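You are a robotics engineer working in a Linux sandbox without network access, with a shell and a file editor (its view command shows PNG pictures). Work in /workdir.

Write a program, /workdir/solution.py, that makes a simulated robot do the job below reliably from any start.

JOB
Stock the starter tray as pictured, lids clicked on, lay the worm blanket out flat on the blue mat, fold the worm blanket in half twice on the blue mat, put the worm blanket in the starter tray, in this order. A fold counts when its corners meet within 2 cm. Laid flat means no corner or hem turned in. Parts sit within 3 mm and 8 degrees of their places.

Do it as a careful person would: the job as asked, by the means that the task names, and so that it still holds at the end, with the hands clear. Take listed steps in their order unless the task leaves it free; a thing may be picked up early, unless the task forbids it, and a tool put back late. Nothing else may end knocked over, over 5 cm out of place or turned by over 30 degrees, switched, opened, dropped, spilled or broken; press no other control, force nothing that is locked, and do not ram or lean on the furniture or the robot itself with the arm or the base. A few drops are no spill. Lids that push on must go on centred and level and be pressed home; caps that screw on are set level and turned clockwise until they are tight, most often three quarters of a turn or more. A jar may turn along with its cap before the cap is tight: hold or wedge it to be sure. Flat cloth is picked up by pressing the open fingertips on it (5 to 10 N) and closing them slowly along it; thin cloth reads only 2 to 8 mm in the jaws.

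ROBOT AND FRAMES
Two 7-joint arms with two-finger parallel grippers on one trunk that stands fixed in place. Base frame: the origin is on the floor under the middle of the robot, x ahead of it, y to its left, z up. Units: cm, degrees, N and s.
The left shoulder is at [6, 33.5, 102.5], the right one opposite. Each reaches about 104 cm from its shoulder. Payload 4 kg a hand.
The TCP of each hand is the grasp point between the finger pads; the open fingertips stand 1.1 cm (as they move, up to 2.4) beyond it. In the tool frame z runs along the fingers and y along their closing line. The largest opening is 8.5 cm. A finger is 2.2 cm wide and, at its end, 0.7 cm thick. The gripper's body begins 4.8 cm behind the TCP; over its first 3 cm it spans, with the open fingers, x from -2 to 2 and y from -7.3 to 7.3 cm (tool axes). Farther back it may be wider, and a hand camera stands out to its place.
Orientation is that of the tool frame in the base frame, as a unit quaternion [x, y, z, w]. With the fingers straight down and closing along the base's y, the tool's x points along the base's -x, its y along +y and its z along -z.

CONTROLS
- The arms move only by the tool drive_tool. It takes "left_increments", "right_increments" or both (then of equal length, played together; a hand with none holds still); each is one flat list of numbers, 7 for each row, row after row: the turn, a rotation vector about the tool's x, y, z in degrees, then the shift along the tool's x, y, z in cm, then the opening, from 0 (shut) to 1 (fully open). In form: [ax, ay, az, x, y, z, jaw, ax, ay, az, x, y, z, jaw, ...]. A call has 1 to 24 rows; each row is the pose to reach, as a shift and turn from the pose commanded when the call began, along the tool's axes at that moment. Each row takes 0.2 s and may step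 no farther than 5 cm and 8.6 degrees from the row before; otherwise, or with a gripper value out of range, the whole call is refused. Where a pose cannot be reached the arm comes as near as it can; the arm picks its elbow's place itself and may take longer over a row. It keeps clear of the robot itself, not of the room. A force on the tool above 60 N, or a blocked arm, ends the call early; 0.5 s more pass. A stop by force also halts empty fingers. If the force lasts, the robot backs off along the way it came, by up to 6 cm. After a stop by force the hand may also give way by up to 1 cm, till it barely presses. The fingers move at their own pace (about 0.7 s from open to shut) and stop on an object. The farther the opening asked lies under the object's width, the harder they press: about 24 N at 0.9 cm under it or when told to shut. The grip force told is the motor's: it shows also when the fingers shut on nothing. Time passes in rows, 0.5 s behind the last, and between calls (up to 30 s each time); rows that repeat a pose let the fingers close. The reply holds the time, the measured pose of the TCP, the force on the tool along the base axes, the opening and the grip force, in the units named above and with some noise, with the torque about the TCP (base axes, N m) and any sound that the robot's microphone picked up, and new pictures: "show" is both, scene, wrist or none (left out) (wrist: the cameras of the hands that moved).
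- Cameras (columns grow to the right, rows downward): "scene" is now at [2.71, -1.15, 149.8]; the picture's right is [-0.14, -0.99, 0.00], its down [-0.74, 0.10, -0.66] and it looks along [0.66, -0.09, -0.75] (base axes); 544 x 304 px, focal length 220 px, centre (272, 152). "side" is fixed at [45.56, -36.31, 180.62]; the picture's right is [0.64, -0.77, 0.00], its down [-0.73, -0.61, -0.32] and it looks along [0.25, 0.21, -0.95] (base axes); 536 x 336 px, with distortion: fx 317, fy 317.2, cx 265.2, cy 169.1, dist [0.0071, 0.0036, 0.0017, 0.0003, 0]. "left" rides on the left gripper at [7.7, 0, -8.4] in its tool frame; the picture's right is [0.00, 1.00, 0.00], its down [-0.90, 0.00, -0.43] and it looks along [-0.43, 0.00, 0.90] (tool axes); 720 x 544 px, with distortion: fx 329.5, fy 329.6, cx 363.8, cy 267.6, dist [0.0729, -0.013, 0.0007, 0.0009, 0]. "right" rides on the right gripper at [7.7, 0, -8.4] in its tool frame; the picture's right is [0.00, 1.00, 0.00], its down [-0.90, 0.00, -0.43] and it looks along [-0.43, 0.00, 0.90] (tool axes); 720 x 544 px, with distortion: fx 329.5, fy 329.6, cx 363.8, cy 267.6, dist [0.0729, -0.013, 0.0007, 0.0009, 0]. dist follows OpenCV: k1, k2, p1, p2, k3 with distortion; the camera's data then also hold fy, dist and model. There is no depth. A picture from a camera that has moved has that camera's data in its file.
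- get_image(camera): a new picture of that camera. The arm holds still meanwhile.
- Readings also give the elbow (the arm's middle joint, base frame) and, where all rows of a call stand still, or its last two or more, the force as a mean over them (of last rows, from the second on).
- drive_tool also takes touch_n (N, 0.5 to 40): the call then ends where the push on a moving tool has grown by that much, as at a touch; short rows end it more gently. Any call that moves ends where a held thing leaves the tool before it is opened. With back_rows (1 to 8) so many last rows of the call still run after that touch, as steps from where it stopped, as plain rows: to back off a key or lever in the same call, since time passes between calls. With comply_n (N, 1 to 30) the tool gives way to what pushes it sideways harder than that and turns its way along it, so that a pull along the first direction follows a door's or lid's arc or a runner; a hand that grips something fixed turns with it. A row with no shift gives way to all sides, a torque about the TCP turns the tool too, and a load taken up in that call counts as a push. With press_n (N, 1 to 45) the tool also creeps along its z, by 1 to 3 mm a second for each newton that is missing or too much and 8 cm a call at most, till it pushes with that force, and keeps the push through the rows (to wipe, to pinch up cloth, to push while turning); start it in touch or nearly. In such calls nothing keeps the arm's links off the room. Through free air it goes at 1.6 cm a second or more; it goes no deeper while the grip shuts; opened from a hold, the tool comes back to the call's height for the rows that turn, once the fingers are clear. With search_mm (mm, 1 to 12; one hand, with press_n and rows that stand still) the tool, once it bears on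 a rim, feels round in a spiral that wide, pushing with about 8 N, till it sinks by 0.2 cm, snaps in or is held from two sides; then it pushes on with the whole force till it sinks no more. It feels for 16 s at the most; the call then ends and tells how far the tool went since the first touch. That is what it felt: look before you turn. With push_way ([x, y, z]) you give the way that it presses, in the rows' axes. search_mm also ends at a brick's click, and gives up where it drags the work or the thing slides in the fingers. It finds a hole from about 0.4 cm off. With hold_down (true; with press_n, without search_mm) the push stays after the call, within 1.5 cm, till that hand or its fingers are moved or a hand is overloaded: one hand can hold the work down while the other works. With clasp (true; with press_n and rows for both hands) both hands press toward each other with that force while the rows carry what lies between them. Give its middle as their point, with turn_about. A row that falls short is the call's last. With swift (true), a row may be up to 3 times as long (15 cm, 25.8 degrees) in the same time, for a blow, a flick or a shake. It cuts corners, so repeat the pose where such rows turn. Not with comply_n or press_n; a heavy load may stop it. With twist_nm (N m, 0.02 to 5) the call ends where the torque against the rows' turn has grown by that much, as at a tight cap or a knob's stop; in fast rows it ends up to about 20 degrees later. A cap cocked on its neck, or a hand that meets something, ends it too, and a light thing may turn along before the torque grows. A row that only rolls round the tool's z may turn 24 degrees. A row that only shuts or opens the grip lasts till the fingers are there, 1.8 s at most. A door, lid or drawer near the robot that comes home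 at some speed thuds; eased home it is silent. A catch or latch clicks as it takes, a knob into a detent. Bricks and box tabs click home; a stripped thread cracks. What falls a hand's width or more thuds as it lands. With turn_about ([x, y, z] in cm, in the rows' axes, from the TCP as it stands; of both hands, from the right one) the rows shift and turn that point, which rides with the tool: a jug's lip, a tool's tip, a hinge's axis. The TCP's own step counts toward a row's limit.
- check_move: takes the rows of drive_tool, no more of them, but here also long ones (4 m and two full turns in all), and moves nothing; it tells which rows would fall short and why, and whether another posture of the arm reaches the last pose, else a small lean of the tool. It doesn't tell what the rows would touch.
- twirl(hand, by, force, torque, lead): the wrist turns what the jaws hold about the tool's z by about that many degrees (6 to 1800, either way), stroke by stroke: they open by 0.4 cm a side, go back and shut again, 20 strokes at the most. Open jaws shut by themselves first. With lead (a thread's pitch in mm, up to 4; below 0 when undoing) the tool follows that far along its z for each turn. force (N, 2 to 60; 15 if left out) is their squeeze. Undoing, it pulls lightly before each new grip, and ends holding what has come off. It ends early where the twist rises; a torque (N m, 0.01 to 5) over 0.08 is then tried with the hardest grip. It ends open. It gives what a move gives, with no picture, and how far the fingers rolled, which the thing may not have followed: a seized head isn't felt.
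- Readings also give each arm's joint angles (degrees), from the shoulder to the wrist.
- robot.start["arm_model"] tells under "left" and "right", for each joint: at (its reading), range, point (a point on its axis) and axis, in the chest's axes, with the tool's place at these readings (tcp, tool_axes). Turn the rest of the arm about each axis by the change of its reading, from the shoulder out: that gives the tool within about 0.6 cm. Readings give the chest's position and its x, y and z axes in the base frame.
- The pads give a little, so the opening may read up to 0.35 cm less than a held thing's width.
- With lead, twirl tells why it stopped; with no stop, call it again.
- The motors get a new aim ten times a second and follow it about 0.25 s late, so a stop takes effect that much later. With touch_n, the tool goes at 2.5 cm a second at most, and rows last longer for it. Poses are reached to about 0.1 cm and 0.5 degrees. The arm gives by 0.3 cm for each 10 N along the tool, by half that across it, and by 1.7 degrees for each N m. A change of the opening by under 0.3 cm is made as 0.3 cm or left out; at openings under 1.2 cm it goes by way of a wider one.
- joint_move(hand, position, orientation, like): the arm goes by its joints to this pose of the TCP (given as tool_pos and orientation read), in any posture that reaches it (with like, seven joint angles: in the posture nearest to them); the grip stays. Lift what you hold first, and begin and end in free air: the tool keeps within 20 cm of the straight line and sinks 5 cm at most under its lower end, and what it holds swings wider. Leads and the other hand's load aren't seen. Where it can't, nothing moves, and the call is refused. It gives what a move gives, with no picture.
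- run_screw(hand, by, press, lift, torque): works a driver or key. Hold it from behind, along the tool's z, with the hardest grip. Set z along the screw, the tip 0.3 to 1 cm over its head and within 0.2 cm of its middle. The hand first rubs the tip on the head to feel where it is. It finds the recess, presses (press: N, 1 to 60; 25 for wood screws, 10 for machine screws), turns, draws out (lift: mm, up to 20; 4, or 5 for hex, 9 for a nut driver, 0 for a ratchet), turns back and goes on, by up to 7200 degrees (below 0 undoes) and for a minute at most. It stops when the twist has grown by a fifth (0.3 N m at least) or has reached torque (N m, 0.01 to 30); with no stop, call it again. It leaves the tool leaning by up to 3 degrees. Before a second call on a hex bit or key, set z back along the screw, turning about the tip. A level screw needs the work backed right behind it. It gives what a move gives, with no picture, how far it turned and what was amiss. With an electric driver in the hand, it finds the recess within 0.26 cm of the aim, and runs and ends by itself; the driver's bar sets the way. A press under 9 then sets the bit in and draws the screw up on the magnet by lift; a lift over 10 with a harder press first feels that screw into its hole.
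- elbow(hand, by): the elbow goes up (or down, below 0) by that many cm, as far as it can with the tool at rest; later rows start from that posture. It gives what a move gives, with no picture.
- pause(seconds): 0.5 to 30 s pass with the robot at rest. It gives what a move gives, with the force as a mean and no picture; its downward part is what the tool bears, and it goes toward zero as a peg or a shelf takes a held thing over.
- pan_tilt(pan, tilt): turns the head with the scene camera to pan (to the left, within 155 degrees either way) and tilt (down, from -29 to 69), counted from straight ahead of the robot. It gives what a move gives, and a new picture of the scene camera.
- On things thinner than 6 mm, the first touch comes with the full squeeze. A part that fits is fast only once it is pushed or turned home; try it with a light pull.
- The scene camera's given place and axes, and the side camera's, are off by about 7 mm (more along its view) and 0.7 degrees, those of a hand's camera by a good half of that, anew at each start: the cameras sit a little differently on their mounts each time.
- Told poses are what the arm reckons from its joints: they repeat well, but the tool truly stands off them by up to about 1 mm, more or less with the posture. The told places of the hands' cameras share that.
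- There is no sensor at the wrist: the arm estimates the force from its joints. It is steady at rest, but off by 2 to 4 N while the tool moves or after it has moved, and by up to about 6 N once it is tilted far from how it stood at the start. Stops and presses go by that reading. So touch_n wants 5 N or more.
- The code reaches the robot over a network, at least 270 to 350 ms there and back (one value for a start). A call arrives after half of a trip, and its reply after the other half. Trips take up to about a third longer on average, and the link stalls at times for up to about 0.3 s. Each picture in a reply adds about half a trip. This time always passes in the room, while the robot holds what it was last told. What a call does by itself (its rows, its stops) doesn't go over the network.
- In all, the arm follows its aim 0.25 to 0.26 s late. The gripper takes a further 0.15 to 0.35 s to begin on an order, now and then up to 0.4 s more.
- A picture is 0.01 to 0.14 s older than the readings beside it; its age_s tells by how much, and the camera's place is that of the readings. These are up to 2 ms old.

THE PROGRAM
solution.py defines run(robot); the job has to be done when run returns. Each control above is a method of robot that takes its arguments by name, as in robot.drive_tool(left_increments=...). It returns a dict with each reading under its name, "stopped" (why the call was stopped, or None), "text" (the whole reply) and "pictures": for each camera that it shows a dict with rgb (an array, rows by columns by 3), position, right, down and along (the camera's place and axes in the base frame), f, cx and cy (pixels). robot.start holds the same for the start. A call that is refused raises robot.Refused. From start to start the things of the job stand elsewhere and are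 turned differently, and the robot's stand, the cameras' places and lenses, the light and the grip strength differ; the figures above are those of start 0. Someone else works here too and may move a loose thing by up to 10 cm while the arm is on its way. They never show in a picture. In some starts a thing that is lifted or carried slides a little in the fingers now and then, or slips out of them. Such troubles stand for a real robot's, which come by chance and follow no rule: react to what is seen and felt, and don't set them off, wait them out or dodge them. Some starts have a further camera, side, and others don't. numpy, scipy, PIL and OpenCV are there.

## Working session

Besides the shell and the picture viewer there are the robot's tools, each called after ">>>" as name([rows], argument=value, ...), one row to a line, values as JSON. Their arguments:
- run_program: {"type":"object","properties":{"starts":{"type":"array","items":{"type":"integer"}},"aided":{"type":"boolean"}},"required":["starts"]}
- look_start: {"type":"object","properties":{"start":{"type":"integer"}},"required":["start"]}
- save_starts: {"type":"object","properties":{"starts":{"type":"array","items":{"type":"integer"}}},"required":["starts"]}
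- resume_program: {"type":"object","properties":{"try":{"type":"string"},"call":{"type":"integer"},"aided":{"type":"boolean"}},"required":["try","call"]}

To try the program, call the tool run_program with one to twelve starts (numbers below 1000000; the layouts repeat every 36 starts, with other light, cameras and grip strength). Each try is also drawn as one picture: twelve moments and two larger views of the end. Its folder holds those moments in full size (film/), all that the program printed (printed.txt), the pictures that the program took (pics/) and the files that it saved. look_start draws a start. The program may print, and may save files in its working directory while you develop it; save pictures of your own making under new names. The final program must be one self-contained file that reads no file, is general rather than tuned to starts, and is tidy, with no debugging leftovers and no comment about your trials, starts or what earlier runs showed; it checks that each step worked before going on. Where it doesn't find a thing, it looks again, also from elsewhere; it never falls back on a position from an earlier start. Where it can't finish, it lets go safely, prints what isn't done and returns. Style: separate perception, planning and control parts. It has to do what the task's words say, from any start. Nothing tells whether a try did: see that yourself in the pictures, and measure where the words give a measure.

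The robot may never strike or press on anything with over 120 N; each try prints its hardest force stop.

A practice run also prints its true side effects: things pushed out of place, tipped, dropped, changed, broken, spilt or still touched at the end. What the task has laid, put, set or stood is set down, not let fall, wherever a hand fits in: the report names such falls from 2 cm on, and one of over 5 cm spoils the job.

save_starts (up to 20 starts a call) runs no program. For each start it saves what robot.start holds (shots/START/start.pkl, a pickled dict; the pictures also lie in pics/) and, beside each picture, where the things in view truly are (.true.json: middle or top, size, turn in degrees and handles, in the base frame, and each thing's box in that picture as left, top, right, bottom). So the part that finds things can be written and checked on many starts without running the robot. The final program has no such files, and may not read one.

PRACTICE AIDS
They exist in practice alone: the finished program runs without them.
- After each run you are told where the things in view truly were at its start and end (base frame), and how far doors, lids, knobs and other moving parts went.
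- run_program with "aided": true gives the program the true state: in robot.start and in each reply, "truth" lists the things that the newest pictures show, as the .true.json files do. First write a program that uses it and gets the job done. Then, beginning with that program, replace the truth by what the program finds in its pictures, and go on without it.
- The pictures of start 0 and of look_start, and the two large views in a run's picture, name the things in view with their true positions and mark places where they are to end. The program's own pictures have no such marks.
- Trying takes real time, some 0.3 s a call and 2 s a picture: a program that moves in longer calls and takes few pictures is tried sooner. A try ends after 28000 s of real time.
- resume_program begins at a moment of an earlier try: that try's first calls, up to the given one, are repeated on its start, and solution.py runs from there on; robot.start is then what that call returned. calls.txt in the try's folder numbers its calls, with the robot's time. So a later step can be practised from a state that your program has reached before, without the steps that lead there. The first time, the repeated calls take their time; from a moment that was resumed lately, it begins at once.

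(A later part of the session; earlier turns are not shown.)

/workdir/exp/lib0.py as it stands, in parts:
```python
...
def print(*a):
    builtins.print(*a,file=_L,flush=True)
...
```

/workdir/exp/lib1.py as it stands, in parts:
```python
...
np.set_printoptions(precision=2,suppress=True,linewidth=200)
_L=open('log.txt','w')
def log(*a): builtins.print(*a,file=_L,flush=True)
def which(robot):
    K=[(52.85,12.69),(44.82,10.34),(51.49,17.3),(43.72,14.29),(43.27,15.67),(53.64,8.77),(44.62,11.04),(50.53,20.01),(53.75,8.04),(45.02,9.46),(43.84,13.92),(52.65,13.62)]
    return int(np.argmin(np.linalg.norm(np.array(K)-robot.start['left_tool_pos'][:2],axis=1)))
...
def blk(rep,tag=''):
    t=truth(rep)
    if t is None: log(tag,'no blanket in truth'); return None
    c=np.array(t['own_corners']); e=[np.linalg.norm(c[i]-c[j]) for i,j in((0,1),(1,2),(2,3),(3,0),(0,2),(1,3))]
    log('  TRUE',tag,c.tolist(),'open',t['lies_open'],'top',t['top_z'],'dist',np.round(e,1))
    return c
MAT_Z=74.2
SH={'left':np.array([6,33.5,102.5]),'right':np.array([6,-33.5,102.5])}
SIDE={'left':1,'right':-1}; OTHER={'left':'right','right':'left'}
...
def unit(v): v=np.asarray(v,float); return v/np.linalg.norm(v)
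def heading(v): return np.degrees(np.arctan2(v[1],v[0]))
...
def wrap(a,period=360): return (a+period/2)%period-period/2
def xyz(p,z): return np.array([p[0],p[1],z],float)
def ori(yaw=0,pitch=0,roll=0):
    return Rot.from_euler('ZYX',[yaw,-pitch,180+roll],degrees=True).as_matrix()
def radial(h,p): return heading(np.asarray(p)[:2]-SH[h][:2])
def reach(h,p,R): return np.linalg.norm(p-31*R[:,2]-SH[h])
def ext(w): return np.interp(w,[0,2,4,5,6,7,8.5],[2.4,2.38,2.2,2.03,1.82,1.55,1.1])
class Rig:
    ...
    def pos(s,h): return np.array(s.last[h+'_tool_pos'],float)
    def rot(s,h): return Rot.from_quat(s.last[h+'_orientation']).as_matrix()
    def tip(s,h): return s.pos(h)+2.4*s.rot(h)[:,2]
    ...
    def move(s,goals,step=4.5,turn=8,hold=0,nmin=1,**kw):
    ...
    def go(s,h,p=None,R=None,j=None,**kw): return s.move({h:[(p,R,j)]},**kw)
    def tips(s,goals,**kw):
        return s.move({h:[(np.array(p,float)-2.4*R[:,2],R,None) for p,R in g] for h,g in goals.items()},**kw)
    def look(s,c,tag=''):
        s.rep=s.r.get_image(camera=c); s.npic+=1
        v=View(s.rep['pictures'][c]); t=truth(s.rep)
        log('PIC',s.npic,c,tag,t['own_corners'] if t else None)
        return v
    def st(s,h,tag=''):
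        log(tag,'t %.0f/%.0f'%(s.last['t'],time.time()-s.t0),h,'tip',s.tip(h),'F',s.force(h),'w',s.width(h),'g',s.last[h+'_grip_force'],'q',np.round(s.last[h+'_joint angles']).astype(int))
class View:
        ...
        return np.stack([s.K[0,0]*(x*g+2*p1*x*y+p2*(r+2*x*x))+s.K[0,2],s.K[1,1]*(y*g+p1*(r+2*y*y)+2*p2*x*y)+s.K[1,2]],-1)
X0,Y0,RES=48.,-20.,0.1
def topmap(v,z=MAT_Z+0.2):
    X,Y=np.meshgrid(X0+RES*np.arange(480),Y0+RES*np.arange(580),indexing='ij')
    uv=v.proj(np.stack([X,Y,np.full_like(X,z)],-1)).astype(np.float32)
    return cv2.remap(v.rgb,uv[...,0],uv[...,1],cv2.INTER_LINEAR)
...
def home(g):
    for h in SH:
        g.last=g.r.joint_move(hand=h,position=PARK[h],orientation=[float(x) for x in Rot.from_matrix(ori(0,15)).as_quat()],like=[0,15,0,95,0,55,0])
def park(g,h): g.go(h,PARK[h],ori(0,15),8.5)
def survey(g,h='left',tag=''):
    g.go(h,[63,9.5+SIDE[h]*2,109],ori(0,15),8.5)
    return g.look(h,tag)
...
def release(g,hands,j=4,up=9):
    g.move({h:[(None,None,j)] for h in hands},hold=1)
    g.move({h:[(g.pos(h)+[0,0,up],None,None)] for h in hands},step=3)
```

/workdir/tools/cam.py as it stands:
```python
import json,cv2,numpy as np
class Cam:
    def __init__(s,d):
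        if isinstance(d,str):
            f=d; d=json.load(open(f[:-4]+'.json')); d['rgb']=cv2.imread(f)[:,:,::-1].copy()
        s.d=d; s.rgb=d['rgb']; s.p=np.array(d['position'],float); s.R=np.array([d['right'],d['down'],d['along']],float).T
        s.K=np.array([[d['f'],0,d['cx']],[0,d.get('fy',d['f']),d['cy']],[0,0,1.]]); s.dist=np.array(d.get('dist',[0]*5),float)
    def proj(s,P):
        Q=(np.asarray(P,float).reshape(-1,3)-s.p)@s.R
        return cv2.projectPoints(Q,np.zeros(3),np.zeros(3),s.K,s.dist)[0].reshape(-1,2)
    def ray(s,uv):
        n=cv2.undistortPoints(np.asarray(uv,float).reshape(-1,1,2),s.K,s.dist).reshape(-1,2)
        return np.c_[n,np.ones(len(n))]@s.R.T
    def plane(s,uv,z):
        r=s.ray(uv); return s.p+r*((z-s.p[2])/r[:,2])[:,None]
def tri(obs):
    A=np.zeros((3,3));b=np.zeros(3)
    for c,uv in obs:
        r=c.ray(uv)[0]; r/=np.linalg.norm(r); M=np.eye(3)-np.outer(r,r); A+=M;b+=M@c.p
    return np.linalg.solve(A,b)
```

View /workdir/v/a.png

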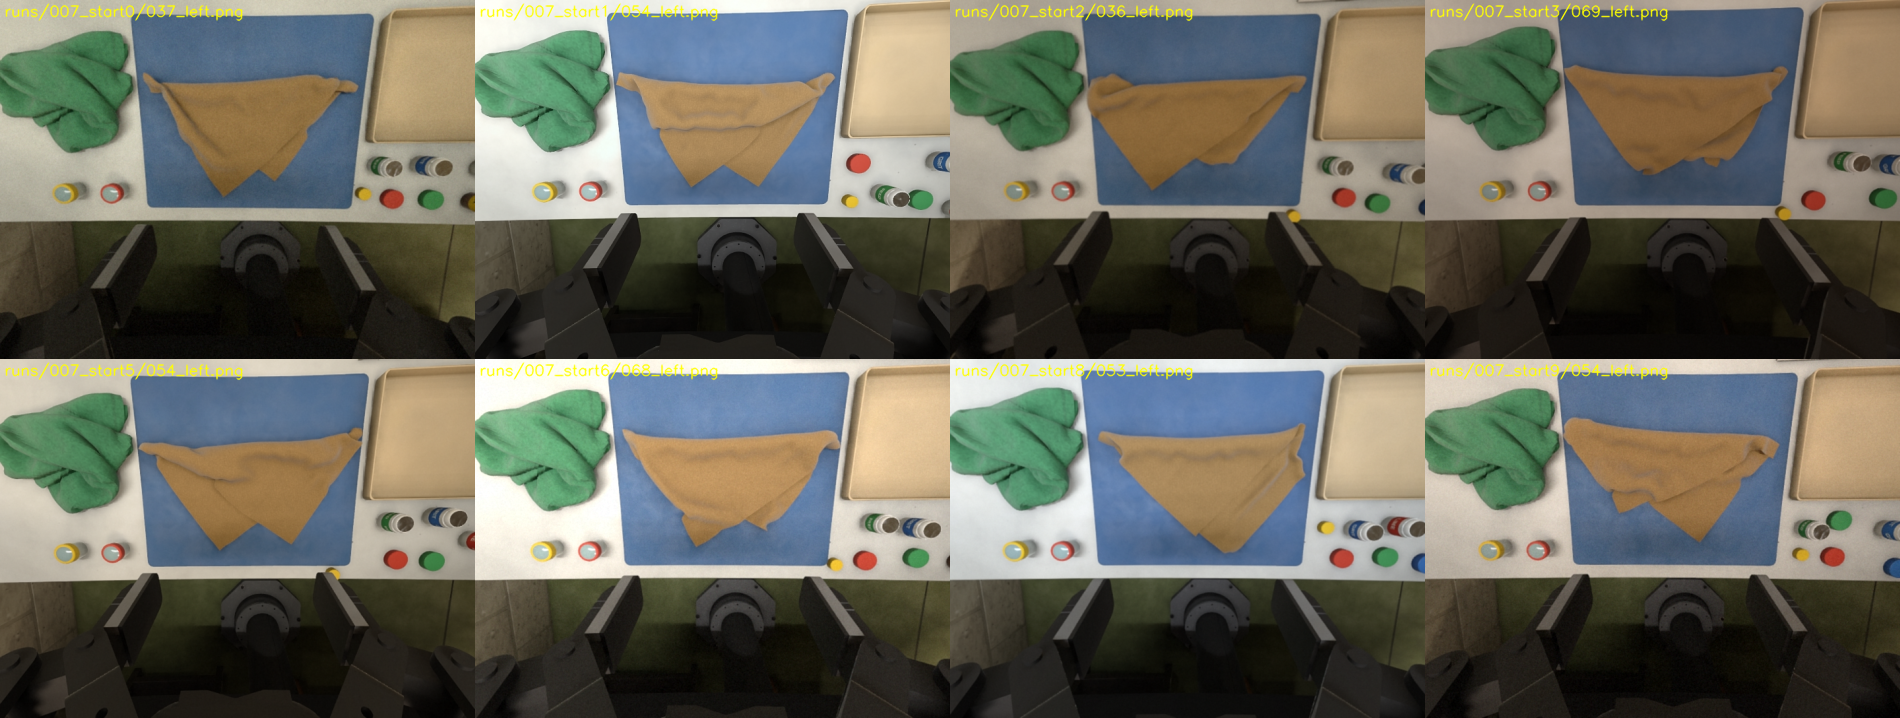

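```bash
cd /workdir
cat >> exp/lib1.py <<'E'
def outline(v):
    m=cv2.GaussianBlur(topmap(v).astype(np.float32),(0,0),1.2)+4
    k=(np.log(m[...,0]/m[...,2])>0.45)&(m[...,0]>m[...,1]*0.95)&(m[...,1]>0.5*m[...,0])
    k[int((66.3-X0)/RES):,:int((-12.3-Y0)/RES)]=0
    k[:int((50.3-X0)/RES)]=0
    k=cv2.morphologyEx(k.astype(np.uint8),cv2.MORPH_OPEN,np.ones((3,3)))
    c=max(cv2.findContours(k,cv2.RETR_EXTERNAL,cv2.CHAIN_APPROX_NONE)[0],key=cv2.contourArea)[:,0,::-1]
    return c*RES+[X0,Y0]
def resample(o,ds=0.1):
    o=np.vstack([o,o[:1]]); s=np.r_[0,np.cumsum(np.linalg.norm(np.diff(o,axis=0),axis=1))]
    t=np.arange(0,s[-1],ds); return np.c_[np.interp(t,s,o[:,0]),np.interp(t,s,o[:,1])]
def corners(o,arm=3.0):
    o=resample(cv2.approxPolyDP(o.astype(np.float32),0.09,True)[:,0].astype(float))
    if cv2.contourArea(o.astype(np.float32),True)<0: o=o[::-1]
    n=int(arm/0.1); a=np.roll(o,n,0)-o; b=np.roll(o,-n,0)-o
    ang=np.degrees(np.arctan2(b[:,0]*a[:,1]-b[:,1]*a[:,0],(a*b).sum(1)))%360
    out=[]
    for i in np.argsort(ang):
        if ang[i]>135: break
        if any(np.linalg.norm(o[i]-c['p'])<2.5 for c in out): continue
        dev=0
        for sg,e in((-1,a[i]),(1,b[i])):
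            q=o[(i+sg*np.arange(n))%len(o)]-o[i]; e=unit(e); dev=max(dev,np.abs(q[:,0]*e[1]-q[:,1]*e[0]).max())
        out.append(dict(p=o[i],prev=unit(a[i]),next=unit(b[i]),ang=ang[i],dev=dev,cost=abs(ang[i]-90)/15+dev/0.15))
    return out
def lean(h,p,closing,prefer=15,z=76.5):
    # orientation closing along 'closing' (deg), leaning outward enough to reach
    yaw=radial(h,p)+wrap(closing+90-radial(h,p),180)
    for pitch in range(prefer,61,5):
        if reach(h,xyz(p,z),ori(yaw,pitch))<69.5: break
    return yaw,pitch
def pinch2(g,spec,z=MAT_Z,force=6,n=4):
    # spec: {hand:(xy,R,opening,shift)}; shift: world xy motion while closing
    at=lambda h,up:xyz(spec[h][0],z+up)-spec[h][1][:,2]*ext(spec[h][2])
    g.move({h:[(at(h,9),s[1],s[2]),(at(h,1.5),s[1],s[2]),(at(h,0.5),s[1],s[2])] for h,s in spec.items()})
    g.move({h:[(None,None,None)] for h in spec},nmin=3,press_n=force)
    for h in spec: g.st(h,'touch')
    g.move({h:[(g.pos(h)+xyz(s[3],0),None,0)] for h,s in spec.items()},nmin=n,hold=1,press_n=force)
    for h in spec: g.st(h,'pinch')
    g.move({h:[(g.pos(h)+[0,0,0.4],None,0)] for h in spec},hold=2)
    for h in spec: g.st(h,'eased')
def seq(*ws): return {h:[w[h] for w in ws] for h in ws[0]}
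E
sed -i 's/X0,Y0,RES=48.,-20.,0.1/X0,Y0,RES=48.,-24.,0.1/; s/RES\*np.arange(580)/RES*np.arange(620)/' exp/lib1.py
cat > exp/flat1.py <<'E'
def tail_spec(h,o,back,d=2.2):
    t=o[np.argmin(o@back)]
    near=o[np.linalg.norm(o-t,axis=1)<5]; b=unit(near.mean(0)-t)
    yaw=heading(b); log('tail',t,'heading',yaw)
    return (t+b*d,ori(yaw,15),5.5,(0,0))
def strip(g,h,x=60):
    s=SIDE[h]; far=5-s*22; near=5+s*22
    g.tips({h:[(g.tip(h)+[0,0,14],g.rot(h)),([x,far+s*3,MAT_Z+44],ori(-s*50,40))]},step=4,hold=1)
    g.tips({h:[([x,far+s*2,MAT_Z+39],ori(-s*50,40)),([x,near-s*5,MAT_Z+6],ori(-s*85,25)),([x,near,MAT_Z+2],ori(-s*85,25))]},step=3); g.st(h,'laid'); blk(g.last)
def to_triangle(g):
    o=outline(survey(g,'left','heap')); c=o.mean(0)
    cs=[q for q in corners(o) if np.linalg.norm(q['p']-c)>0.75*np.linalg.norm(o-c,axis=1).max()]
    q=min(cs,key=lambda q:q['cost']) if cs else dict(p=o[np.argmax(np.linalg.norm(o-c,axis=1))])
    b=unit(q['prev']+q['next']) if cs else unit(c-q['p'])
    p=q['p']+b*1.8; h='left' if p[1]>0 else 'right'; log('first',q,h)
    if h=='right': park(g,'left')
    yaw,pitch=lean(h,p,heading(b)+90,10)
    if pitch>40: yaw,pitch=lean(h,p,heading(b),10)
    pinch2(g,{h:(p,ori(yaw,pitch),5,(0,0))})
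    for it in range(5):
        strip(g,h); f=OTHER[h]
        g.go(f,[58,5+SIDE[f]*12,100],ori(0,15),8.5); o=outline(g.look(f,'strip'))
        L=np.linalg.norm(o-g.tip(h)[:2],axis=1).max(); log('length',L)
        ok=L>=38.0-0.7*it
        if not ok: release(g,[h]); park(g,h)
        pinch2(g,{f:tail_spec(f,o,np.array([0,SIDE[h]]))})
        if ok: break
        h=f
    D=min(39.5,L-1.8); log('D',D)
    both=lambda x,z,D,y=5,p=25,a=85:{h:([x,y+SIDE[h]*D/2,MAT_Z+z],ori(-SIDE[h]*a,p)) for h in SH}
    g.tips(seq(both(62,14,D-1),both(76,27,D,8,35,55)),step=3,hold=3); blk(g.last,'hang')
    g.tips(seq(both(77,22,D,8,35,55),both(61,5,D),both(56,2,D)),step=2.2); blk(g.last,'laid')
    release(g,['left','right']); park(g,'right')
def edge_spec(h,p,e,inward,mode,prefer=20):
    # p corner, e unit along held edge, inward unit along the other edge
    if mode=='along':   # closing along the held edge, both fingers on the cloth
        w=3.6; c=p+e*(0.7+w/2)+inward*1.0; cl=heading(e); sh=e*w/2
    if mode=='along0':   # outer finger off the cloth
        w=4.0; c=p+e*(w/2-0.4)+inward*1.0; cl=heading(e); sh=e*w/2
    if mode=='across':
        w=4.0; c=p+e*1.2+inward*(w/2-0.5); cl=heading(inward); sh=inward*w/2
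    if mode=='diag':
        w=4.4; b=unit(e+inward); c=p+b*(w/2-0.5); cl=heading(b); sh=b*w/2
    if mode=='ridge':
        w=4.4; b=unit(e+inward); c=p+b*1.9; cl=heading(b)+90; sh=b*0
    yaw,pitch=lean(h,c,cl,prefer)
    log('spec',h,mode,c,yaw,pitch)
    return (c,ori(yaw,pitch),w,sh)
def from_triangle(g):
    o=outline(survey(g,'left','triangle')); blk(g.rep)
    ends={'left':o[np.argmax(o[:,1])],'right':o[np.argmin(o[:,1])]}
    cs=[q for q in corners(o) if q['p'][0]>min(e[0] for e in ends.values())+12]
    for q in cs: log('  corner',q['p'],round(q['ang']),round(q['cost'],1))
    q=min(cs,key=lambda q:q['cost'])
    h=max(ends,key=lambda h:np.linalg.norm(ends[h]-q['p'])); f=OTHER[h]
    t=unit(ends[h]-q['p']); e,i=(q['prev'],q['next']) if q['prev']@t>q['next']@t else (q['next'],q['prev'])
    log('edge',h,np.linalg.norm(ends[h]-q['p']))
    park(g,'left')
    pinch2(g,{h:tail_spec(h,o,np.array([0,-SIDE[h]])),f:edge_spec(f,q['p'],e,i,'along0')})
    D=31.0
    both=lambda x,z,D,p=25:{k:([x,9.5+SIDE[k]*D/2,MAT_Z+z],ori(-SIDE[k]*(40 if k==h else 0),p)) for k in SH}
    up={k:(g.tip(k)+[0,0,16],g.rot(k)) for k in SH}
    g.tips(seq(up,both(64,30,D-1),both(57,31,D)),step=3,hold=3); blk(g.last,'hang'); g.look('scene','curtain')
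    g.tips(seq(both(54,26,D),both(76,5,D,30),both(80,1.5,D,30)),step=2.2); blk(g.last,'laid')
    release(g,['left','right']); park(g,'right')
    survey(g,'left','pass1'); return blk(g.rep,'PASS1')
def side_corners(c,far):
    i=np.argsort(c[:,0]); a=c[i[2:] if far else i[:2],:2]; b=c[i[:2] if far else i[2:],:2]
    a=a[np.argsort(-a[:,1])]; b=b[np.argsort(-b[:,1])]
    return dict(zip(('left','right'),a)),dict(zip(('left','right'),b))
def take_edge(g,c,far,mode,prefer=20):
    a,b=side_corners(c,far); spec={}
    for h in SH:
        e=unit(a[OTHER[h]]-a[h]); i=np.array([e[1],-e[0]]); i*=np.sign(i@(b[h]-a[h]))
        spec[h]=edge_spec(h,a[h],e,i,mode,prefer)
    park(g,'left'); pinch2(g,spec); blk(g.last,'pinched')
    for h in SH: g.look(h,'pinched')
    return spec,a,b
def spread(g,spec,how):
    if how=='press':
        g.move({h:[(None,None,None)] for h in spec},nmin=3,press_n=4)
        g.move({h:[(g.pos(h)-xyz(s[3],0),None,s[2])] for h,s in spec.items()},nmin=6,hold=1,press_n=4)
    elif how=='skim':
        g.move({h:[(g.pos(h)-xyz(s[3],0)-[0,0,0.2],None,s[2])] for h,s in spec.items()},nmin=6,hold=1)
    else:
        g.move({h:[(None,None,s[2]+1)] for h,s in spec.items()},hold=1)
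    for h in spec: g.look(h,'opened')
    blk(g.last,'opened')
    g.move({h:[(g.pos(h)+[0,0,9],None,None)] for h in spec},step=3)
def relay(g,c,mode,how):
    spec,a,b=take_edge(g,c,False,mode)
    T={h:g.tip(h) for h in SH}; D=np.linalg.norm(T['left']-T['right']); turn=wrap(90-heading(T['left']-T['right']))
    Q=Rot.from_euler('z',turn,degrees=True).as_matrix(); R={h:Q@g.rot(h) for h in SH}
    def both(x,z):
        out={}
        for h in SH:
            p=np.array([x,9.5+SIDE[h]*D/2,MAT_Z+z])
            for tilt in range(0,60,3):
                Rr=Rot.from_euler('y',-tilt,degrees=True).as_matrix()@R[h]
                if reach(h,p-2.4*Rr[:,2],Rr)<70: break
            out[h]=(p,Rr)
        return out
    g.tips(seq(both(62,12),both(74,28),both(83,28)),step=3,hold=3); blk(g.last,'hang')
    g.tips(seq(both(83,24),both(63,4),both(58,0.5 if how!='drop' else 2)),step=2); blk(g.last,'laid')
    spread(g,spec,how); park(g,'right')
    survey(g,'left','pass2'); return blk(g.rep,'PASS2')
def fold1(g,c,mode,how):
    spec,a,b=take_edge(g,c,False,mode)
    T={h:g.tip(h) for h in SH}; R={h:g.rot(h) for h in SH}; ws=[]
    for t in np.linspace(0,1,15)[1:]:
        w={}
        for h in SH:
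            n=unit(b[h]-a[h]); inset=(T[h][:2]-a[h])@n
            end=T[h][:2]+(b[h]-a[h])-2*inset*n
            p=xyz(T[h][:2]+(end-T[h][:2])*t,MAT_Z+0.4+1.1*t+10.5*np.sin(np.pi*t)**0.8 if t<1 else MAT_Z+1.5)
            for tilt in range(0,60,2):
                Rr=Rot.from_euler('y',-tilt,degrees=True).as_matrix()@R[h]
                if reach(h,p-2.4*Rr[:,2],Rr)<70: break
            w[h]=(p,Rr)
        ws.append(w)
    g.tips(seq(*ws),step=4,hold=1); blk(g.last,'over')
    for h in SH: g.st(h,'over'); g.look(h,'over')
    spread(g,spec,how); park(g,'right')
    survey(g,'left','fold1'); return blk(g.rep,'FOLD1')
E
cat > exp/e6.py <<'E'
def run(robot):
    g=Rig(robot); k=which(robot); blk(robot.start)
    home(g); to_triangle(g)
    c=from_triangle(g)
    mode,how,fm={0:('along','press','along'),1:('along0','skim','across'),2:('ridge','press','ridge'),3:('diag','drop','diag'),5:('along','skim','along0'),6:('ridge','drop','across'),8:('across','skim','diag'),9:('along0','drop','ridge')}[k]
    log('VARIANT',mode,how,fm)
    c=relay(g,c,mode,how)
    c=fold1(g,c,fm,'drop')
E
cat exp/lib1.py exp/flat1.py exp/e6.py > solution.py; python3 - <<'E'
import sys,os; sys.path.insert(0,'tools')
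src=open('solution.py').read().replace("open('log.txt','w')",'sys.stdout')
exec(src)
from cam import Cam
import glob
for s in (0,1,2,3,5,6,8,9):
    f=sorted(glob.glob(f'runs/007_start{s}/pics/*left.png'))
    for ff in (f[1],f[-1]):
        o=outline(View(Cam(ff).d)); print(s,[(q['p'].round(1).tolist(),round(q['cost'],1)) for q in corners(o)])
E
```

```text
0 [([65.2, 20.1], np.float64(2.8)), ([59.7, 5.0], np.float64(4.0)), ([60.9, -4.0], np.float64(2.4)), ([72.8, 15.7], np.float64(3.4)), ([65.8, -6.2], np.float64(4.5))]
0 [([77.5, -10.5], np.float64(7.3)), ([79.6, 29.5], np.float64(6.4)), ([56.1, 15.0], np.float64(1.4)), ([59.6, 4.1], np.float64(1.7)), ([76.9, 28.4], np.float64(4.7))]
1 [([78.6, 5.1], np.float64(11.9)), ([80.5, 6.8], np.float64(8.3)), ([80.0, 12.0], np.float64(4.9)), ([68.3, 7.7], np.float64(3.6)), ([73.5, 28.6], np.float64(1.9)), ([80.6, 20.8], np.float64(1.9)), ([69.5, 3.5], np.float64(4.4)), ([76.2, 3.1], np.float64(4.0)), ([77.7, 25.4], np.float64(3.1))]
1 [([79.0, 28.4], np.float64(9.0)), ([78.3, -8.0], np.float64(5.6)), ([58.2, 16.7], np.float64(0.8)), ([58.3, 2.5], np.float64(1.1))]
2 [([76.1, 23.1], np.float64(2.2)), ([62.4, 1.1], np.float64(1.9)), ([62.3, 6.4], np.float64(3.2)), ([64.1, 12.8], np.float64(3.9)), ([79.2, 11.4], np.float64(2.7)), ([79.6, 16.4], np.float64(2.9)), ([65.9, -0.2], np.float64(4.0)), ([70.8, 2.2], np.float64(7.0))]
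2 [([78.3, -10.0], np.float64(6.8)), ([57.4, 19.2], np.float64(2.3)), ([63.0, 2.8], np.float64(3.9))]
3 [([71.0, 0.2], np.float64(5.6)), ([67.9, -3.3], np.float64(8.2)), ([78.6, 18.7], np.float64(2.7)), ([63.8, 9.1], np.float64(3.7)), ([79.8, 6.6], np.float64(2.7)), ([61.5, -1.2], np.float64(3.0)), ([63.6, -3.8], np.float64(5.9)), ([63.0, 3.8], np.float64(6.5)), ([80.6, 10.9], np.float64(5.5)), ([65.9, 10.7], np.float64(5.1)), ([68.9, 12.2], np.float64(6.8))]
3 [([79.8, -10.8], np.float64(7.1)), ([80.1, 30.2], np.float64(3.3)), ([62.1, 1.6], np.float64(3.5)), ([60.3, 14.3], np.float64(7.8))]
5 [([84.5, 16.3], np.float64(3.4)), ([74.7, -4.7], np.float64(7.1)), ([66.2, -2.6], np.float64(2.0)), ([78.7, 0.1], np.float64(4.9)), ([69.2, 6.0], np.float64(3.5)), ([85.8, 8.5], np.float64(2.7)), ([68.8, -6.2], np.float64(5.3))]
5 [([77.3, 30.3], np.float64(6.8)), ([79.9, -11.0], np.float64(5.2)), ([58.6, 0.8], np.float64(1.8)), ([57.3, 16.1], np.float64(1.6))]
6 [([69.9, 22.9], np.float64(3.7)), ([64.9, -2.2], np.float64(2.0)), ([71.1, -2.8], np.float64(3.0)), ([74.3, 17.9], np.float64(2.8)), ([62.9, 2.3], np.float64(6.8))]
6 [([79.1, -10.9], np.float64(4.8)), ([79.3, 27.4], np.float64(4.5)), ([58.0, 15.4], np.float64(1.0)), ([61.7, 1.5], np.float64(3.6))]
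8 [([70.3, -0.4], np.float64(9.6)), ([73.9, 3.6], np.float64(5.3)), ([63.3, 8.1], np.float64(8.9)), ([64.2, -2.4], np.float64(5.1)), ([67.3, 17.8], np.float64(6.1)), ([64.1, 4.8], np.float64(7.0)), ([68.9, 19.8], np.float64(2.0)), ([75.7, 8.7], np.float64(3.4)), ([68.4, -2.0], np.float64(10.6)), ([63.2, 2.4], np.float64(4.4)), ([72.0, 1.5], np.float64(6.8))]
8 [([79.0, 26.4], np.float64(4.0)), ([80.7, -9.3], np.float64(3.4)), ([71.9, -10.3], np.float64(2.7)), ([56.6, 4.4], np.float64(3.9)), ([74.0, 24.7], np.float64(4.7))]
9 [([64.6, -2.0], np.float64(1.3)), ([74.0, 20.7], np.float64(2.6)), ([72.6, -2.9], np.float64(4.3)), ([76.6, 17.2], np.float64(3.1))]
9 [([78.3, -9.0], np.float64(8.8)), ([65.1, 20.8], np.float64(1.3)), ([59.1, 4.5], np.float64(1.8)), ([79.2, -6.6], np.float64(6.9)), ([81.3, 29.8], np.float64(4.4)), ([75.7, -9.1], np.float64(6.6)), ([78.8, 30.2], np.float64(5.4))]
```

>>> run_program(starts=[0,1,2,3,5,6,8,9], aided=true)

```text
start 0: the program ran to its end; ended at 191 s after 82 calls; force stops 0; side effects: none; picture: runs/008_start0/film.png
truly, at the start (base frame, cm): green feed jar middle [62.9, -15.8, 76.7], turned -85.0 degrees; blue grit jar middle [63.0, -23.9, 76.7], turned -110.0 degrees; red lime jar middle [62.4, -34.8, 76.7], turned -53.0 degrees; worm tea bottle middle [55.7, -34.5, 78.2], turned 18.0 degrees; green jar lid middle [56.0, -26.8, 74.7], turned -94.0 degrees; blue jar lid middle [58.3, -41.3, 74.7], turned -87.0 degrees; red jar lid middle [56.0, -19.4, 74.7], turned -64.0 degrees; yellow bottle cap middle [57.1, -13.7, 74.8], turned -80.0 degrees; worm blanket middle [67.0, 6.8, 76.3], its own corners [[65.1, 10.3, 74.3], [60.9, -3.6, 75.1], [66.4, 13.2, 79.0], [67.2, 19.8, 74.3]], 23% lying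 open; blue mat top [71.5, 9.5, 74.2], turned -90.0 degrees; starter tray top [78.0, -26.3, 74.4], turned -90.0 degrees; red bug viewer middle [57.5, 36.0, 76.0], turned -90.0 degrees; yellow bug viewer middle [57.5, 44.5, 76.0], turned -90.0 degrees; green t-shirt middle [76.2, 41.9, 76.6], its own corners (two of the hem, then the upper outer ends) [[78.0, 41.1, 74.1], [74.6, 47.0, 74.1], [72.4, 50.6, 74.5], [82.8, 34.6, 74.1]], the middle of its top edge [76.2, 53.4, 74.1], 23% lying open; starter tray middle [78.0, -29.5, 75.5], turned -90.0 degrees
truly, at the end (base frame, cm): green feed jar middle [64.8, -15.9, 76.7], turned -64.0 degrees; blue grit jar middle [63.0, -23.9, 76.7], turned -110.0 degrees; red lime jar middle [62.4, -34.8, 76.7], turned -53.0 degrees; worm tea bottle middle [55.7, -34.5, 78.2], turned 18.0 degrees; green jar lid middle [56.0, -26.8, 74.7], turned -94.0 degrees; blue jar lid middle [58.3, -41.3, 74.7], turned -87.0 degrees; red jar lid middle [56.0, -19.4, 74.7], turned -64.0 degrees; yellow bottle cap middle [55.7, -14.1, 74.8], turned -94.0 degrees; worm blanket middle [76.1, 12.9, 75.0], its own corners [[73.6, 26.1, 75.1], [81.3, -2.2, 76.2], [82.9, -3.8, 74.3], [76.7, 29.3, 74.3]], 36% lying open; blue mat top [71.5, 9.5, 74.2], turned -90.0 degrees; starter tray top [78.0, -26.3, 74.4], turned -90.0 degrees; starter tray middle [78.0, -29.5, 75.5], turned -90.0 degrees; red bug viewer middle [57.5, 36.0, 76.0], turned -90.0 degrees

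start 1: the program ran to its end; ended at 230 s after 91 calls; force stops 1, the hardest at 61 N; side effects: none; picture: runs/008_start1/film.png
truly, at the start (base frame, cm): green feed jar middle [56.2, -21.9, 76.7], turned 167.0 degrees; blue grit jar middle [62.6, -31.5, 76.7], turned -56.0 degrees; red lime jar middle [53.0, -36.0, 76.7], turned 114.0 degrees; worm tea bottle middle [59.9, -38.9, 78.2], turned -172.0 degrees; green jar lid middle [54.7, -29.5, 74.7], turned -78.0 degrees; blue jar lid middle [54.6, -45.9, 74.7], turned 143.0 degrees; red jar lid middle [62.3, -16.9, 74.7], turned -1.0 degrees; yellow bottle cap middle [54.4, -16.1, 74.8], turned 33.0 degrees; worm blanket middle [73.8, 14.2, 76.2], its own corners [[71.5, 17.3, 74.3], [68.8, 3.6, 76.8], [74.2, 19.9, 77.4], [75.2, 27.4, 74.3]], 25% lying open; blue mat top [71.5, 9.5, 74.2], turned -90.0 degrees; starter tray top [78.0, -26.3, 74.4], turned -90.0 degrees; starter tray middle [78.0, -29.5, 75.5], turned -90.0 degrees; red bug viewer middle [57.5, 36.0, 76.0], turned -90.0 degrees
truly, at the end (base frame, cm): green feed jar middle [56.2, -21.9, 76.7], turned 167.0 degrees; blue grit jar middle [62.6, -31.5, 76.7], turned -56.0 degrees; red lime jar middle [53.0, -36.0, 76.7], turned 114.0 degrees; worm tea bottle middle [59.9, -38.9, 78.2], turned -172.0 degrees; green jar lid middle [54.7, -29.5, 74.7], turned -78.0 degrees; blue jar lid middle [54.6, -45.9, 74.7], turned 143.0 degrees; red jar lid middle [63.2, -17.4, 74.7], turned -1.0 degrees; yellow bottle cap middle [79.7, -6.1, 75.0], turned 0.0 degrees; worm blanket middle [62.2, 7.6, 75.4], its own corners [[75.9, 10.6, 74.6], [72.4, 13.6, 74.3], [70.4, 3.1, 74.6], [56.9, 10.1, 75.9]], 23% lying open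; blue mat top [71.5, 9.5, 74.2], turned -90.0 degrees; starter tray top [78.0, -26.3, 74.4], turned -90.0 degrees; starter tray middle [78.0, -29.5, 75.5], turned -90.0 degrees; red bug viewer middle [57.5, 36.0, 76.0], turned -90.0 degrees

start 2: the program ran to its end; ended at 181 s after 70 calls; force stops 0; side effects: none; picture: runs/008_start2/film.png
truly, at the start (base frame, cm): green feed jar middle [62.5, -16.5, 76.7], turned -84.0 degrees; blue grit jar middle [61.1, -29.1, 76.7], turned -111.0 degrees; red lime jar middle [61.3, -35.8, 76.7], turned -116.0 degrees; worm tea bottle middle [60.8, -43.6, 78.2], turned -37.0 degrees; green jar lid middle [54.6, -27.0, 74.7], turned 87.0 degrees; blue jar lid middle [53.8, -37.4, 74.7], turned 82.0 degrees; red jar lid middle [55.7, -20.3, 74.7], turned -159.0 degrees; yellow bottle cap middle [51.6, -10.4, 74.8], turned -30.0 degrees; worm blanket middle [70.2, 10.4, 76.2], its own corners [[70.4, 14.2, 74.3], [62.2, 1.4, 75.8], [74.7, 15.4, 77.3], [77.6, 21.6, 74.3]], 23% lying open; blue mat top [71.5, 9.5, 74.2], turned -90.0 degrees; starter tray top [78.0, -26.3, 74.4], turned -90.0 degrees; red bug viewer middle [57.5, 36.0, 76.0], turned -90.0 degrees; starter tray middle [78.0, -29.5, 75.5], turned -90.0 degrees; yellow bug viewer middle [57.5, 44.5, 76.0], turned -90.0 degrees; green t-shirt middle [76.2, 41.9, 76.6], its own corners (two of the hem, then the upper outer ends) [[78.0, 41.1, 74.1], [74.6, 47.0, 74.1], [72.4, 50.6, 74.5], [82.8, 34.6, 74.1]], the middle of its top edge [76.2, 53.4, 74.1], 23% lying open
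truly, at the end (base frame, cm): green feed jar middle [61.4, -19.3, 75.8], turned -104.0 degrees; blue grit jar middle [61.1, -29.1, 76.7], turned -111.0 degrees; red lime jar middle [61.3, -35.8, 76.7], turned -116.0 degrees; worm tea bottle middle [60.8, -43.6, 78.2], turned -37.0 degrees; green jar lid middle [54.6, -27.0, 74.7], turned 87.0 degrees; blue jar lid middle [53.8, -37.4, 74.7], turned 82.0 degrees; red jar lid middle [55.9, -20.2, 74.7], turned -159.0 degrees; yellow bottle cap middle [51.6, -10.4, 74.8], turned -30.0 degrees; worm blanket middle [78.6, 10.6, 74.8], its own corners [[80.0, -7.3, 76.1], [79.7, 25.8, 76.0], [82.3, 25.3, 74.3], [83.4, -6.9, 74.3]], 41% lying open; blue mat top [71.5, 9.5, 74.2], turned -90.0 degrees; starter tray top [78.0, -26.3, 74.4], turned -90.0 degrees; starter tray middle [78.0, -29.5, 75.5], turned -90.0 degrees; red bug viewer middle [57.5, 36.0, 76.0], turned -90.0 degrees

start 3: the program ran to its end; ended at 197 s after 80 calls; force stops 0; side effects: none; picture: runs/008_start3/film.png
truly, at the start (base frame, cm): green feed jar middle [63.0, -21.7, 76.7], turned -83.0 degrees; blue grit jar middle [62.4, -29.8, 76.7], turned -148.0 degrees; red lime jar middle [61.0, -38.6, 76.7], turned -44.0 degrees; worm tea bottle middle [59.6, -46.3, 78.2], turned -117.0 degrees; green jar lid middle [55.5, -30.8, 74.7], turned -100.0 degrees; blue jar lid middle [54.8, -37.8, 74.7], turned -176.0 degrees; red jar lid middle [55.0, -17.9, 74.7], turned -80.0 degrees; yellow bottle cap middle [52.2, -12.2, 74.8], turned 44.0 degrees; worm blanket middle [70.3, 7.3, 76.4], its own corners [[70.7, 11.7, 74.4], [61.2, -0.3, 74.5], [76.3, 12.4, 77.2], [79.4, 17.7, 74.3]], 23% lying open; blue mat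 top [71.5, 9.5, 74.2], turned -90.0 degrees; starter tray top [78.0, -26.3, 74.4], turned -90.0 degrees; red bug viewer middle [57.5, 36.0, 76.0], turned -90.0 degrees
truly, at the end (base frame, cm): green feed jar middle [63.0, -21.7, 76.7], turned -83.0 degrees; blue grit jar middle [62.4, -29.8, 76.7], turned -148.0 degrees; red lime jar middle [61.0, -38.6, 76.7], turned -44.0 degrees; worm tea bottle middle [59.6, -46.3, 78.2], turned -117.0 degrees; green jar lid middle [55.5, -30.8, 74.7], turned -100.0 degrees; blue jar lid middle [54.8, -37.8, 74.7], turned -176.0 degrees; red jar lid middle [55.0, -17.9, 74.7], turned -80.0 degrees; yellow bottle cap middle [52.2, -12.2, 74.8], turned 44.0 degrees; worm blanket middle [76.9, 8.9, 74.9], its own corners [[76.5, 26.2, 76.0], [78.1, -7.6, 76.0], [82.5, -9.4, 74.3], [82.1, 27.7, 75.0]], 42% lying open; blue mat top [71.5, 9.5, 74.2], turned -90.0 degrees; starter tray top [78.0, -26.3, 74.4], turned -90.0 degrees; starter tray middle [78.0, -29.5, 75.5], turned -90.0 degrees; red bug viewer middle [57.5, 36.0, 76.0], turned -90.0 degrees

start 5: the program ran to its end; ended at 233 s after 92 calls; force stops 1, the hardest at 60 N; side effects: none; picture: runs/008_start5/film.png
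truly, at the start (base frame, cm): green feed jar middle [63.0, -18.2, 76.7], turned -120.0 degrees; blue grit jar middle [63.9, -26.7, 76.7], turned -91.0 degrees; red lime jar middle [59.2, -34.1, 76.7], turned -101.0 degrees; worm tea bottle middle [62.4, -42.0, 78.2], turned 149.0 degrees; green jar lid middle [54.8, -27.6, 74.7], turned 39.0 degrees; blue jar lid middle [54.6, -42.8, 74.7], turned -114.0 degrees; red jar lid middle [55.1, -20.7, 74.7], turned -87.0 degrees; yellow bottle cap middle [51.9, -8.2, 74.8], turned 26.0 degrees; worm blanket middle [75.8, 4.3, 76.2], its own corners [[76.3, 8.3, 74.3], [65.9, -3.1, 74.5], [74.9, 6.1, 79.2], [85.8, 14.8, 74.3]], 23% lying open; blue mat top [71.5, 9.5, 74.2], turned -90.0 degrees; starter tray top [78.0, -26.3, 74.4], turned -90.0 degrees; starter tray middle [78.0, -29.5, 75.5], turned -90.0 degrees; red bug viewer middle [57.5, 36.0, 76.0], turned -90.0 degrees; yellow bug viewer middle [57.5, 44.5, 76.0], turned -90.0 degrees
truly, at the end (base frame, cm): green feed jar middle [63.4, -18.2, 76.7], turned -119.0 degrees; blue grit jar middle [63.9, -26.7, 76.7], turned -91.0 degrees; red lime jar middle [59.2, -34.1, 76.7], turned -101.0 degrees; worm tea bottle middle [62.4, -42.0, 78.2], turned 149.0 degrees; green jar lid middle [54.8, -27.6, 74.7], turned 39.0 degrees; blue jar lid middle [54.6, -42.8, 74.7], turned -114.0 degrees; red jar lid middle [55.1, -20.7, 74.7], turned -87.0 degrees; yellow bottle cap middle [51.9, -8.2, 74.8], turned 26.0 degrees; worm blanket middle [73.6, 2.3, 75.5], its own corners [[81.1, 16.9, 74.3], [79.2, -6.8, 74.8], [79.2, -9.2, 76.5], [75.1, 15.9, 74.6]], 29% lying open; blue mat top [71.5, 9.5, 74.2], turned -90.0 degrees; starter tray top [78.0, -26.3, 74.4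], turned -90.0 degrees; starter tray middle [78.0, -29.5, 75.5], turned -90.0 degrees; red bug viewer middle [57.5, 36.0, 76.0], turned -90.0 degrees

start 6: the program ran to its end; ended at 176 s after 70 calls; force stops 0; side effects: none; picture: runs/008_start6/film.png
truly, at the start (base frame, cm): green feed jar middle [62.9, -19.2, 76.7], turned -175.0 degrees; blue grit jar middle [62.0, -26.2, 76.7], turned -94.0 degrees; red lime jar middle [62.8, -37.0, 76.7], turned -96.0 degrees; worm tea bottle middle [55.0, -36.7, 78.2], turned -155.0 degrees; green jar lid middle [55.6, -28.7, 74.7], turned -174.0 degrees; blue jar lid middle [61.3, -43.8, 74.7], turned 157.0 degrees; red jar lid middle [55.0, -19.0, 74.7], turned -75.0 degrees; yellow bottle cap middle [54.1, -13.1, 74.8], turned -90.0 degrees; worm blanket middle [67.9, 9.2, 76.1], its own corners [[66.6, 12.9, 74.3], [64.6, -2.0, 74.3], [63.5, 12.7, 78.4], [71.4, 23.0, 74.3]], 23% lying open; blue mat top [71.5, 9.5, 74.2], turned -90.0 degrees; starter tray top [78.0, -26.3, 74.4], turned -90.0 degrees; red bug viewer middle [57.5, 36.0, 76.0], turned -90.0 degrees
truly, at the end (base frame, cm): green feed jar middle [63.3, -19.5, 76.7], turned -174.0 degrees; blue grit jar middle [62.0, -26.2, 76.7], turned -94.0 degrees; red lime jar middle [62.8, -37.0, 76.7], turned -96.0 degrees; worm tea bottle middle [55.0, -36.7, 78.2], turned -155.0 degrees; green jar lid middle [55.6, -28.7, 74.7], turned -174.0 degrees; blue jar lid middle [61.3, -43.8, 74.7], turned 157.0 degrees; red jar lid middle [55.0, -19.0, 74.7], turned -75.0 degrees; yellow bottle cap middle [77.6, -2.4, 75.4], turned -69.0 degrees; worm blanket middle [65.8, 3.5, 75.3], its own corners [[77.9, 11.0, 76.1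], [78.6, -2.3, 76.6], [74.3, -3.6, 75.4], [60.3, 18.4, 75.8]], 37% lying open; blue mat top [71.5, 9.5, 74.2], turned -90.0 degrees; starter tray top [78.0, -26.3, 74.4], turned -90.0 degrees; starter tray middle [78.0, -29.5, 75.5], turned -90.0 degrees; red bug viewer middle [57.5, 36.0, 76.0], turned -90.0 degrees

start 8: the program crashed; ended at 75 s after 23 calls; force stops 0; side effects: none; picture: runs/008_start8/film.png
truly, at the start (base frame, cm): green feed jar middle [62.5, -38.2, 76.7], turned -13.0 degrees; blue grit jar middle [61.5, -21.0, 76.7], turned 179.0 degrees; red lime jar middle [62.2, -27.9, 76.7], turned -83.0 degrees; worm tea bottle middle [56.2, -42.9, 78.2], turned 32.0 degrees; green jar lid middle [55.9, -27.6, 74.7], turned -90.0 degrees; blue jar lid middle [54.6, -35.2, 74.7], turned -82.0 degrees; red jar lid middle [55.5, -19.4, 74.7], turned 8.0 degrees; yellow bottle cap middle [61.8, -15.5, 74.8], turned -74.0 degrees; worm blanket middle [69.1, 6.5, 76.6], its own corners [[67.1, 10.7, 75.2], [64.0, -2.0, 76.5], [71.3, 10.5, 77.5], [68.9, 20.2, 74.5]], 20% lying open; blue mat top [71.5, 9.5, 74.2], turned -90.0 degrees; starter tray top [78.0, -26.3, 74.4], turned -90.0 degrees; starter tray middle [78.0, -29.5, 75.5], turned -90.0 degrees; red bug viewer middle [57.5, 36.0, 76.0], turned -90.0 degrees
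truly, at the end (base frame, cm): green feed jar middle [62.5, -38.2, 76.7], turned -13.0 degrees; blue grit jar middle [61.5, -21.0, 76.7], turned 179.0 degrees; red lime jar middle [62.2, -27.9, 76.7], turned -83.0 degrees; worm tea bottle middle [56.2, -42.9, 78.2], turned 32.0 degrees; green jar lid middle [55.9, -27.6, 74.7], turned -90.0 degrees; blue jar lid middle [54.6, -35.2, 74.7], turned -82.0 degrees; red jar lid middle [55.5, -19.4, 74.7], turned 8.0 degrees; yellow bottle cap middle [61.8, -13.6, 74.8], turned -84.0 degrees; worm blanket middle [68.3, 15.8, 75.5], its own corners [[73.2, 18.0, 74.5], [69.4, -2.4, 74.3], [66.6, 18.2, 74.3], [55.0, 25.2, 74.3]], 31% lying open; blue mat top [71.5, 9.5, 74.2], turned -90.0 degrees; starter tray top [78.0, -26.3, 74.4], turned -90.0 degrees; starter tray middle [78.0, -29.5, 75.5], turned -90.0 degrees; red bug viewer middle [57.5, 36.0, 76.0], turned -90.0 degrees
Traceback (most recent call last):
  File "solution.py", line 294, in run
    c=from_triangle(g)
  File "solution.py", line 220, in from_triangle
    q=min(cs,key=lambda q:q['cost'])
ValueError: min() iterable argument is empty

start 9: the program ran to its end; ended at 170 s after 70 calls; force stops 0; side effects: none; picture: runs/008_start9/film.png
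truly, at the start (base frame, cm): green feed jar middle [61.7, -16.5, 76.7], turned -93.0 degrees; blue grit jar middle [61.6, -31.9, 76.7], turned 113.0 degrees; red lime jar middle [60.4, -38.4, 76.7], turned 156.0 degrees; worm tea bottle middle [56.0, -45.2, 78.2], turned 107.0 degrees; green jar lid middle [63.3, -22.9, 74.7], turned -20.0 degrees; blue jar lid middle [53.7, -35.3, 74.7], turned -52.0 degrees; red jar lid middle [55.9, -22.7, 74.7], turned 101.0 degrees; yellow bottle cap middle [56.3, -16.4, 74.8], turned -113.0 degrees; worm blanket middle [69.5, 8.7, 76.3], its own corners [[68.1, 12.4, 74.3], [64.3, -2.2, 74.3], [66.4, 12.8, 80.0], [72.6, 20.5, 74.3]], 23% lying open; blue mat top [71.5, 9.5, 74.2], turned -90.0 degrees; starter tray top [78.0, -26.3, 74.4], turned -90.0 degrees; red bug viewer middle [57.5, 36.0, 76.0], turned -90.0 degrees
truly, at the end (base frame, cm): green feed jar middle [63.1, -19.6, 76.7], turned -74.0 degrees; blue grit jar middle [61.6, -31.9, 76.7], turned 113.0 degrees; red lime jar middle [60.4, -38.4, 76.7], turned 156.0 degrees; worm tea bottle middle [56.0, -45.2, 78.2], turned 107.0 degrees; green jar lid middle [63.4, -23.3, 74.7], turned -23.0 degrees; blue jar lid middle [53.7, -35.3, 74.7], turned -52.0 degrees; red jar lid middle [55.9, -22.7, 74.7], turned 101.0 degrees; yellow bottle cap middle [56.3, -16.4, 74.8], turned -113.0 degrees; worm blanket middle [74.6, 14.4, 75.2], its own corners [[73.2, 25.4, 75.2], [80.3, -1.3, 74.5], [82.8, 0.3, 74.3], [73.9, 23.8, 74.3]], 28% lying open; blue mat top [71.5, 9.5, 74.2], turned -90.0 degrees; starter tray top [78.0, -26.3, 74.4], turned -90.0 degrees; starter tray middle [78.0, -29.5, 75.5], turned -90.0 degrees; red bug viewer middle [57.5, 36.0,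 76.0], turned -90.0 degrees
```

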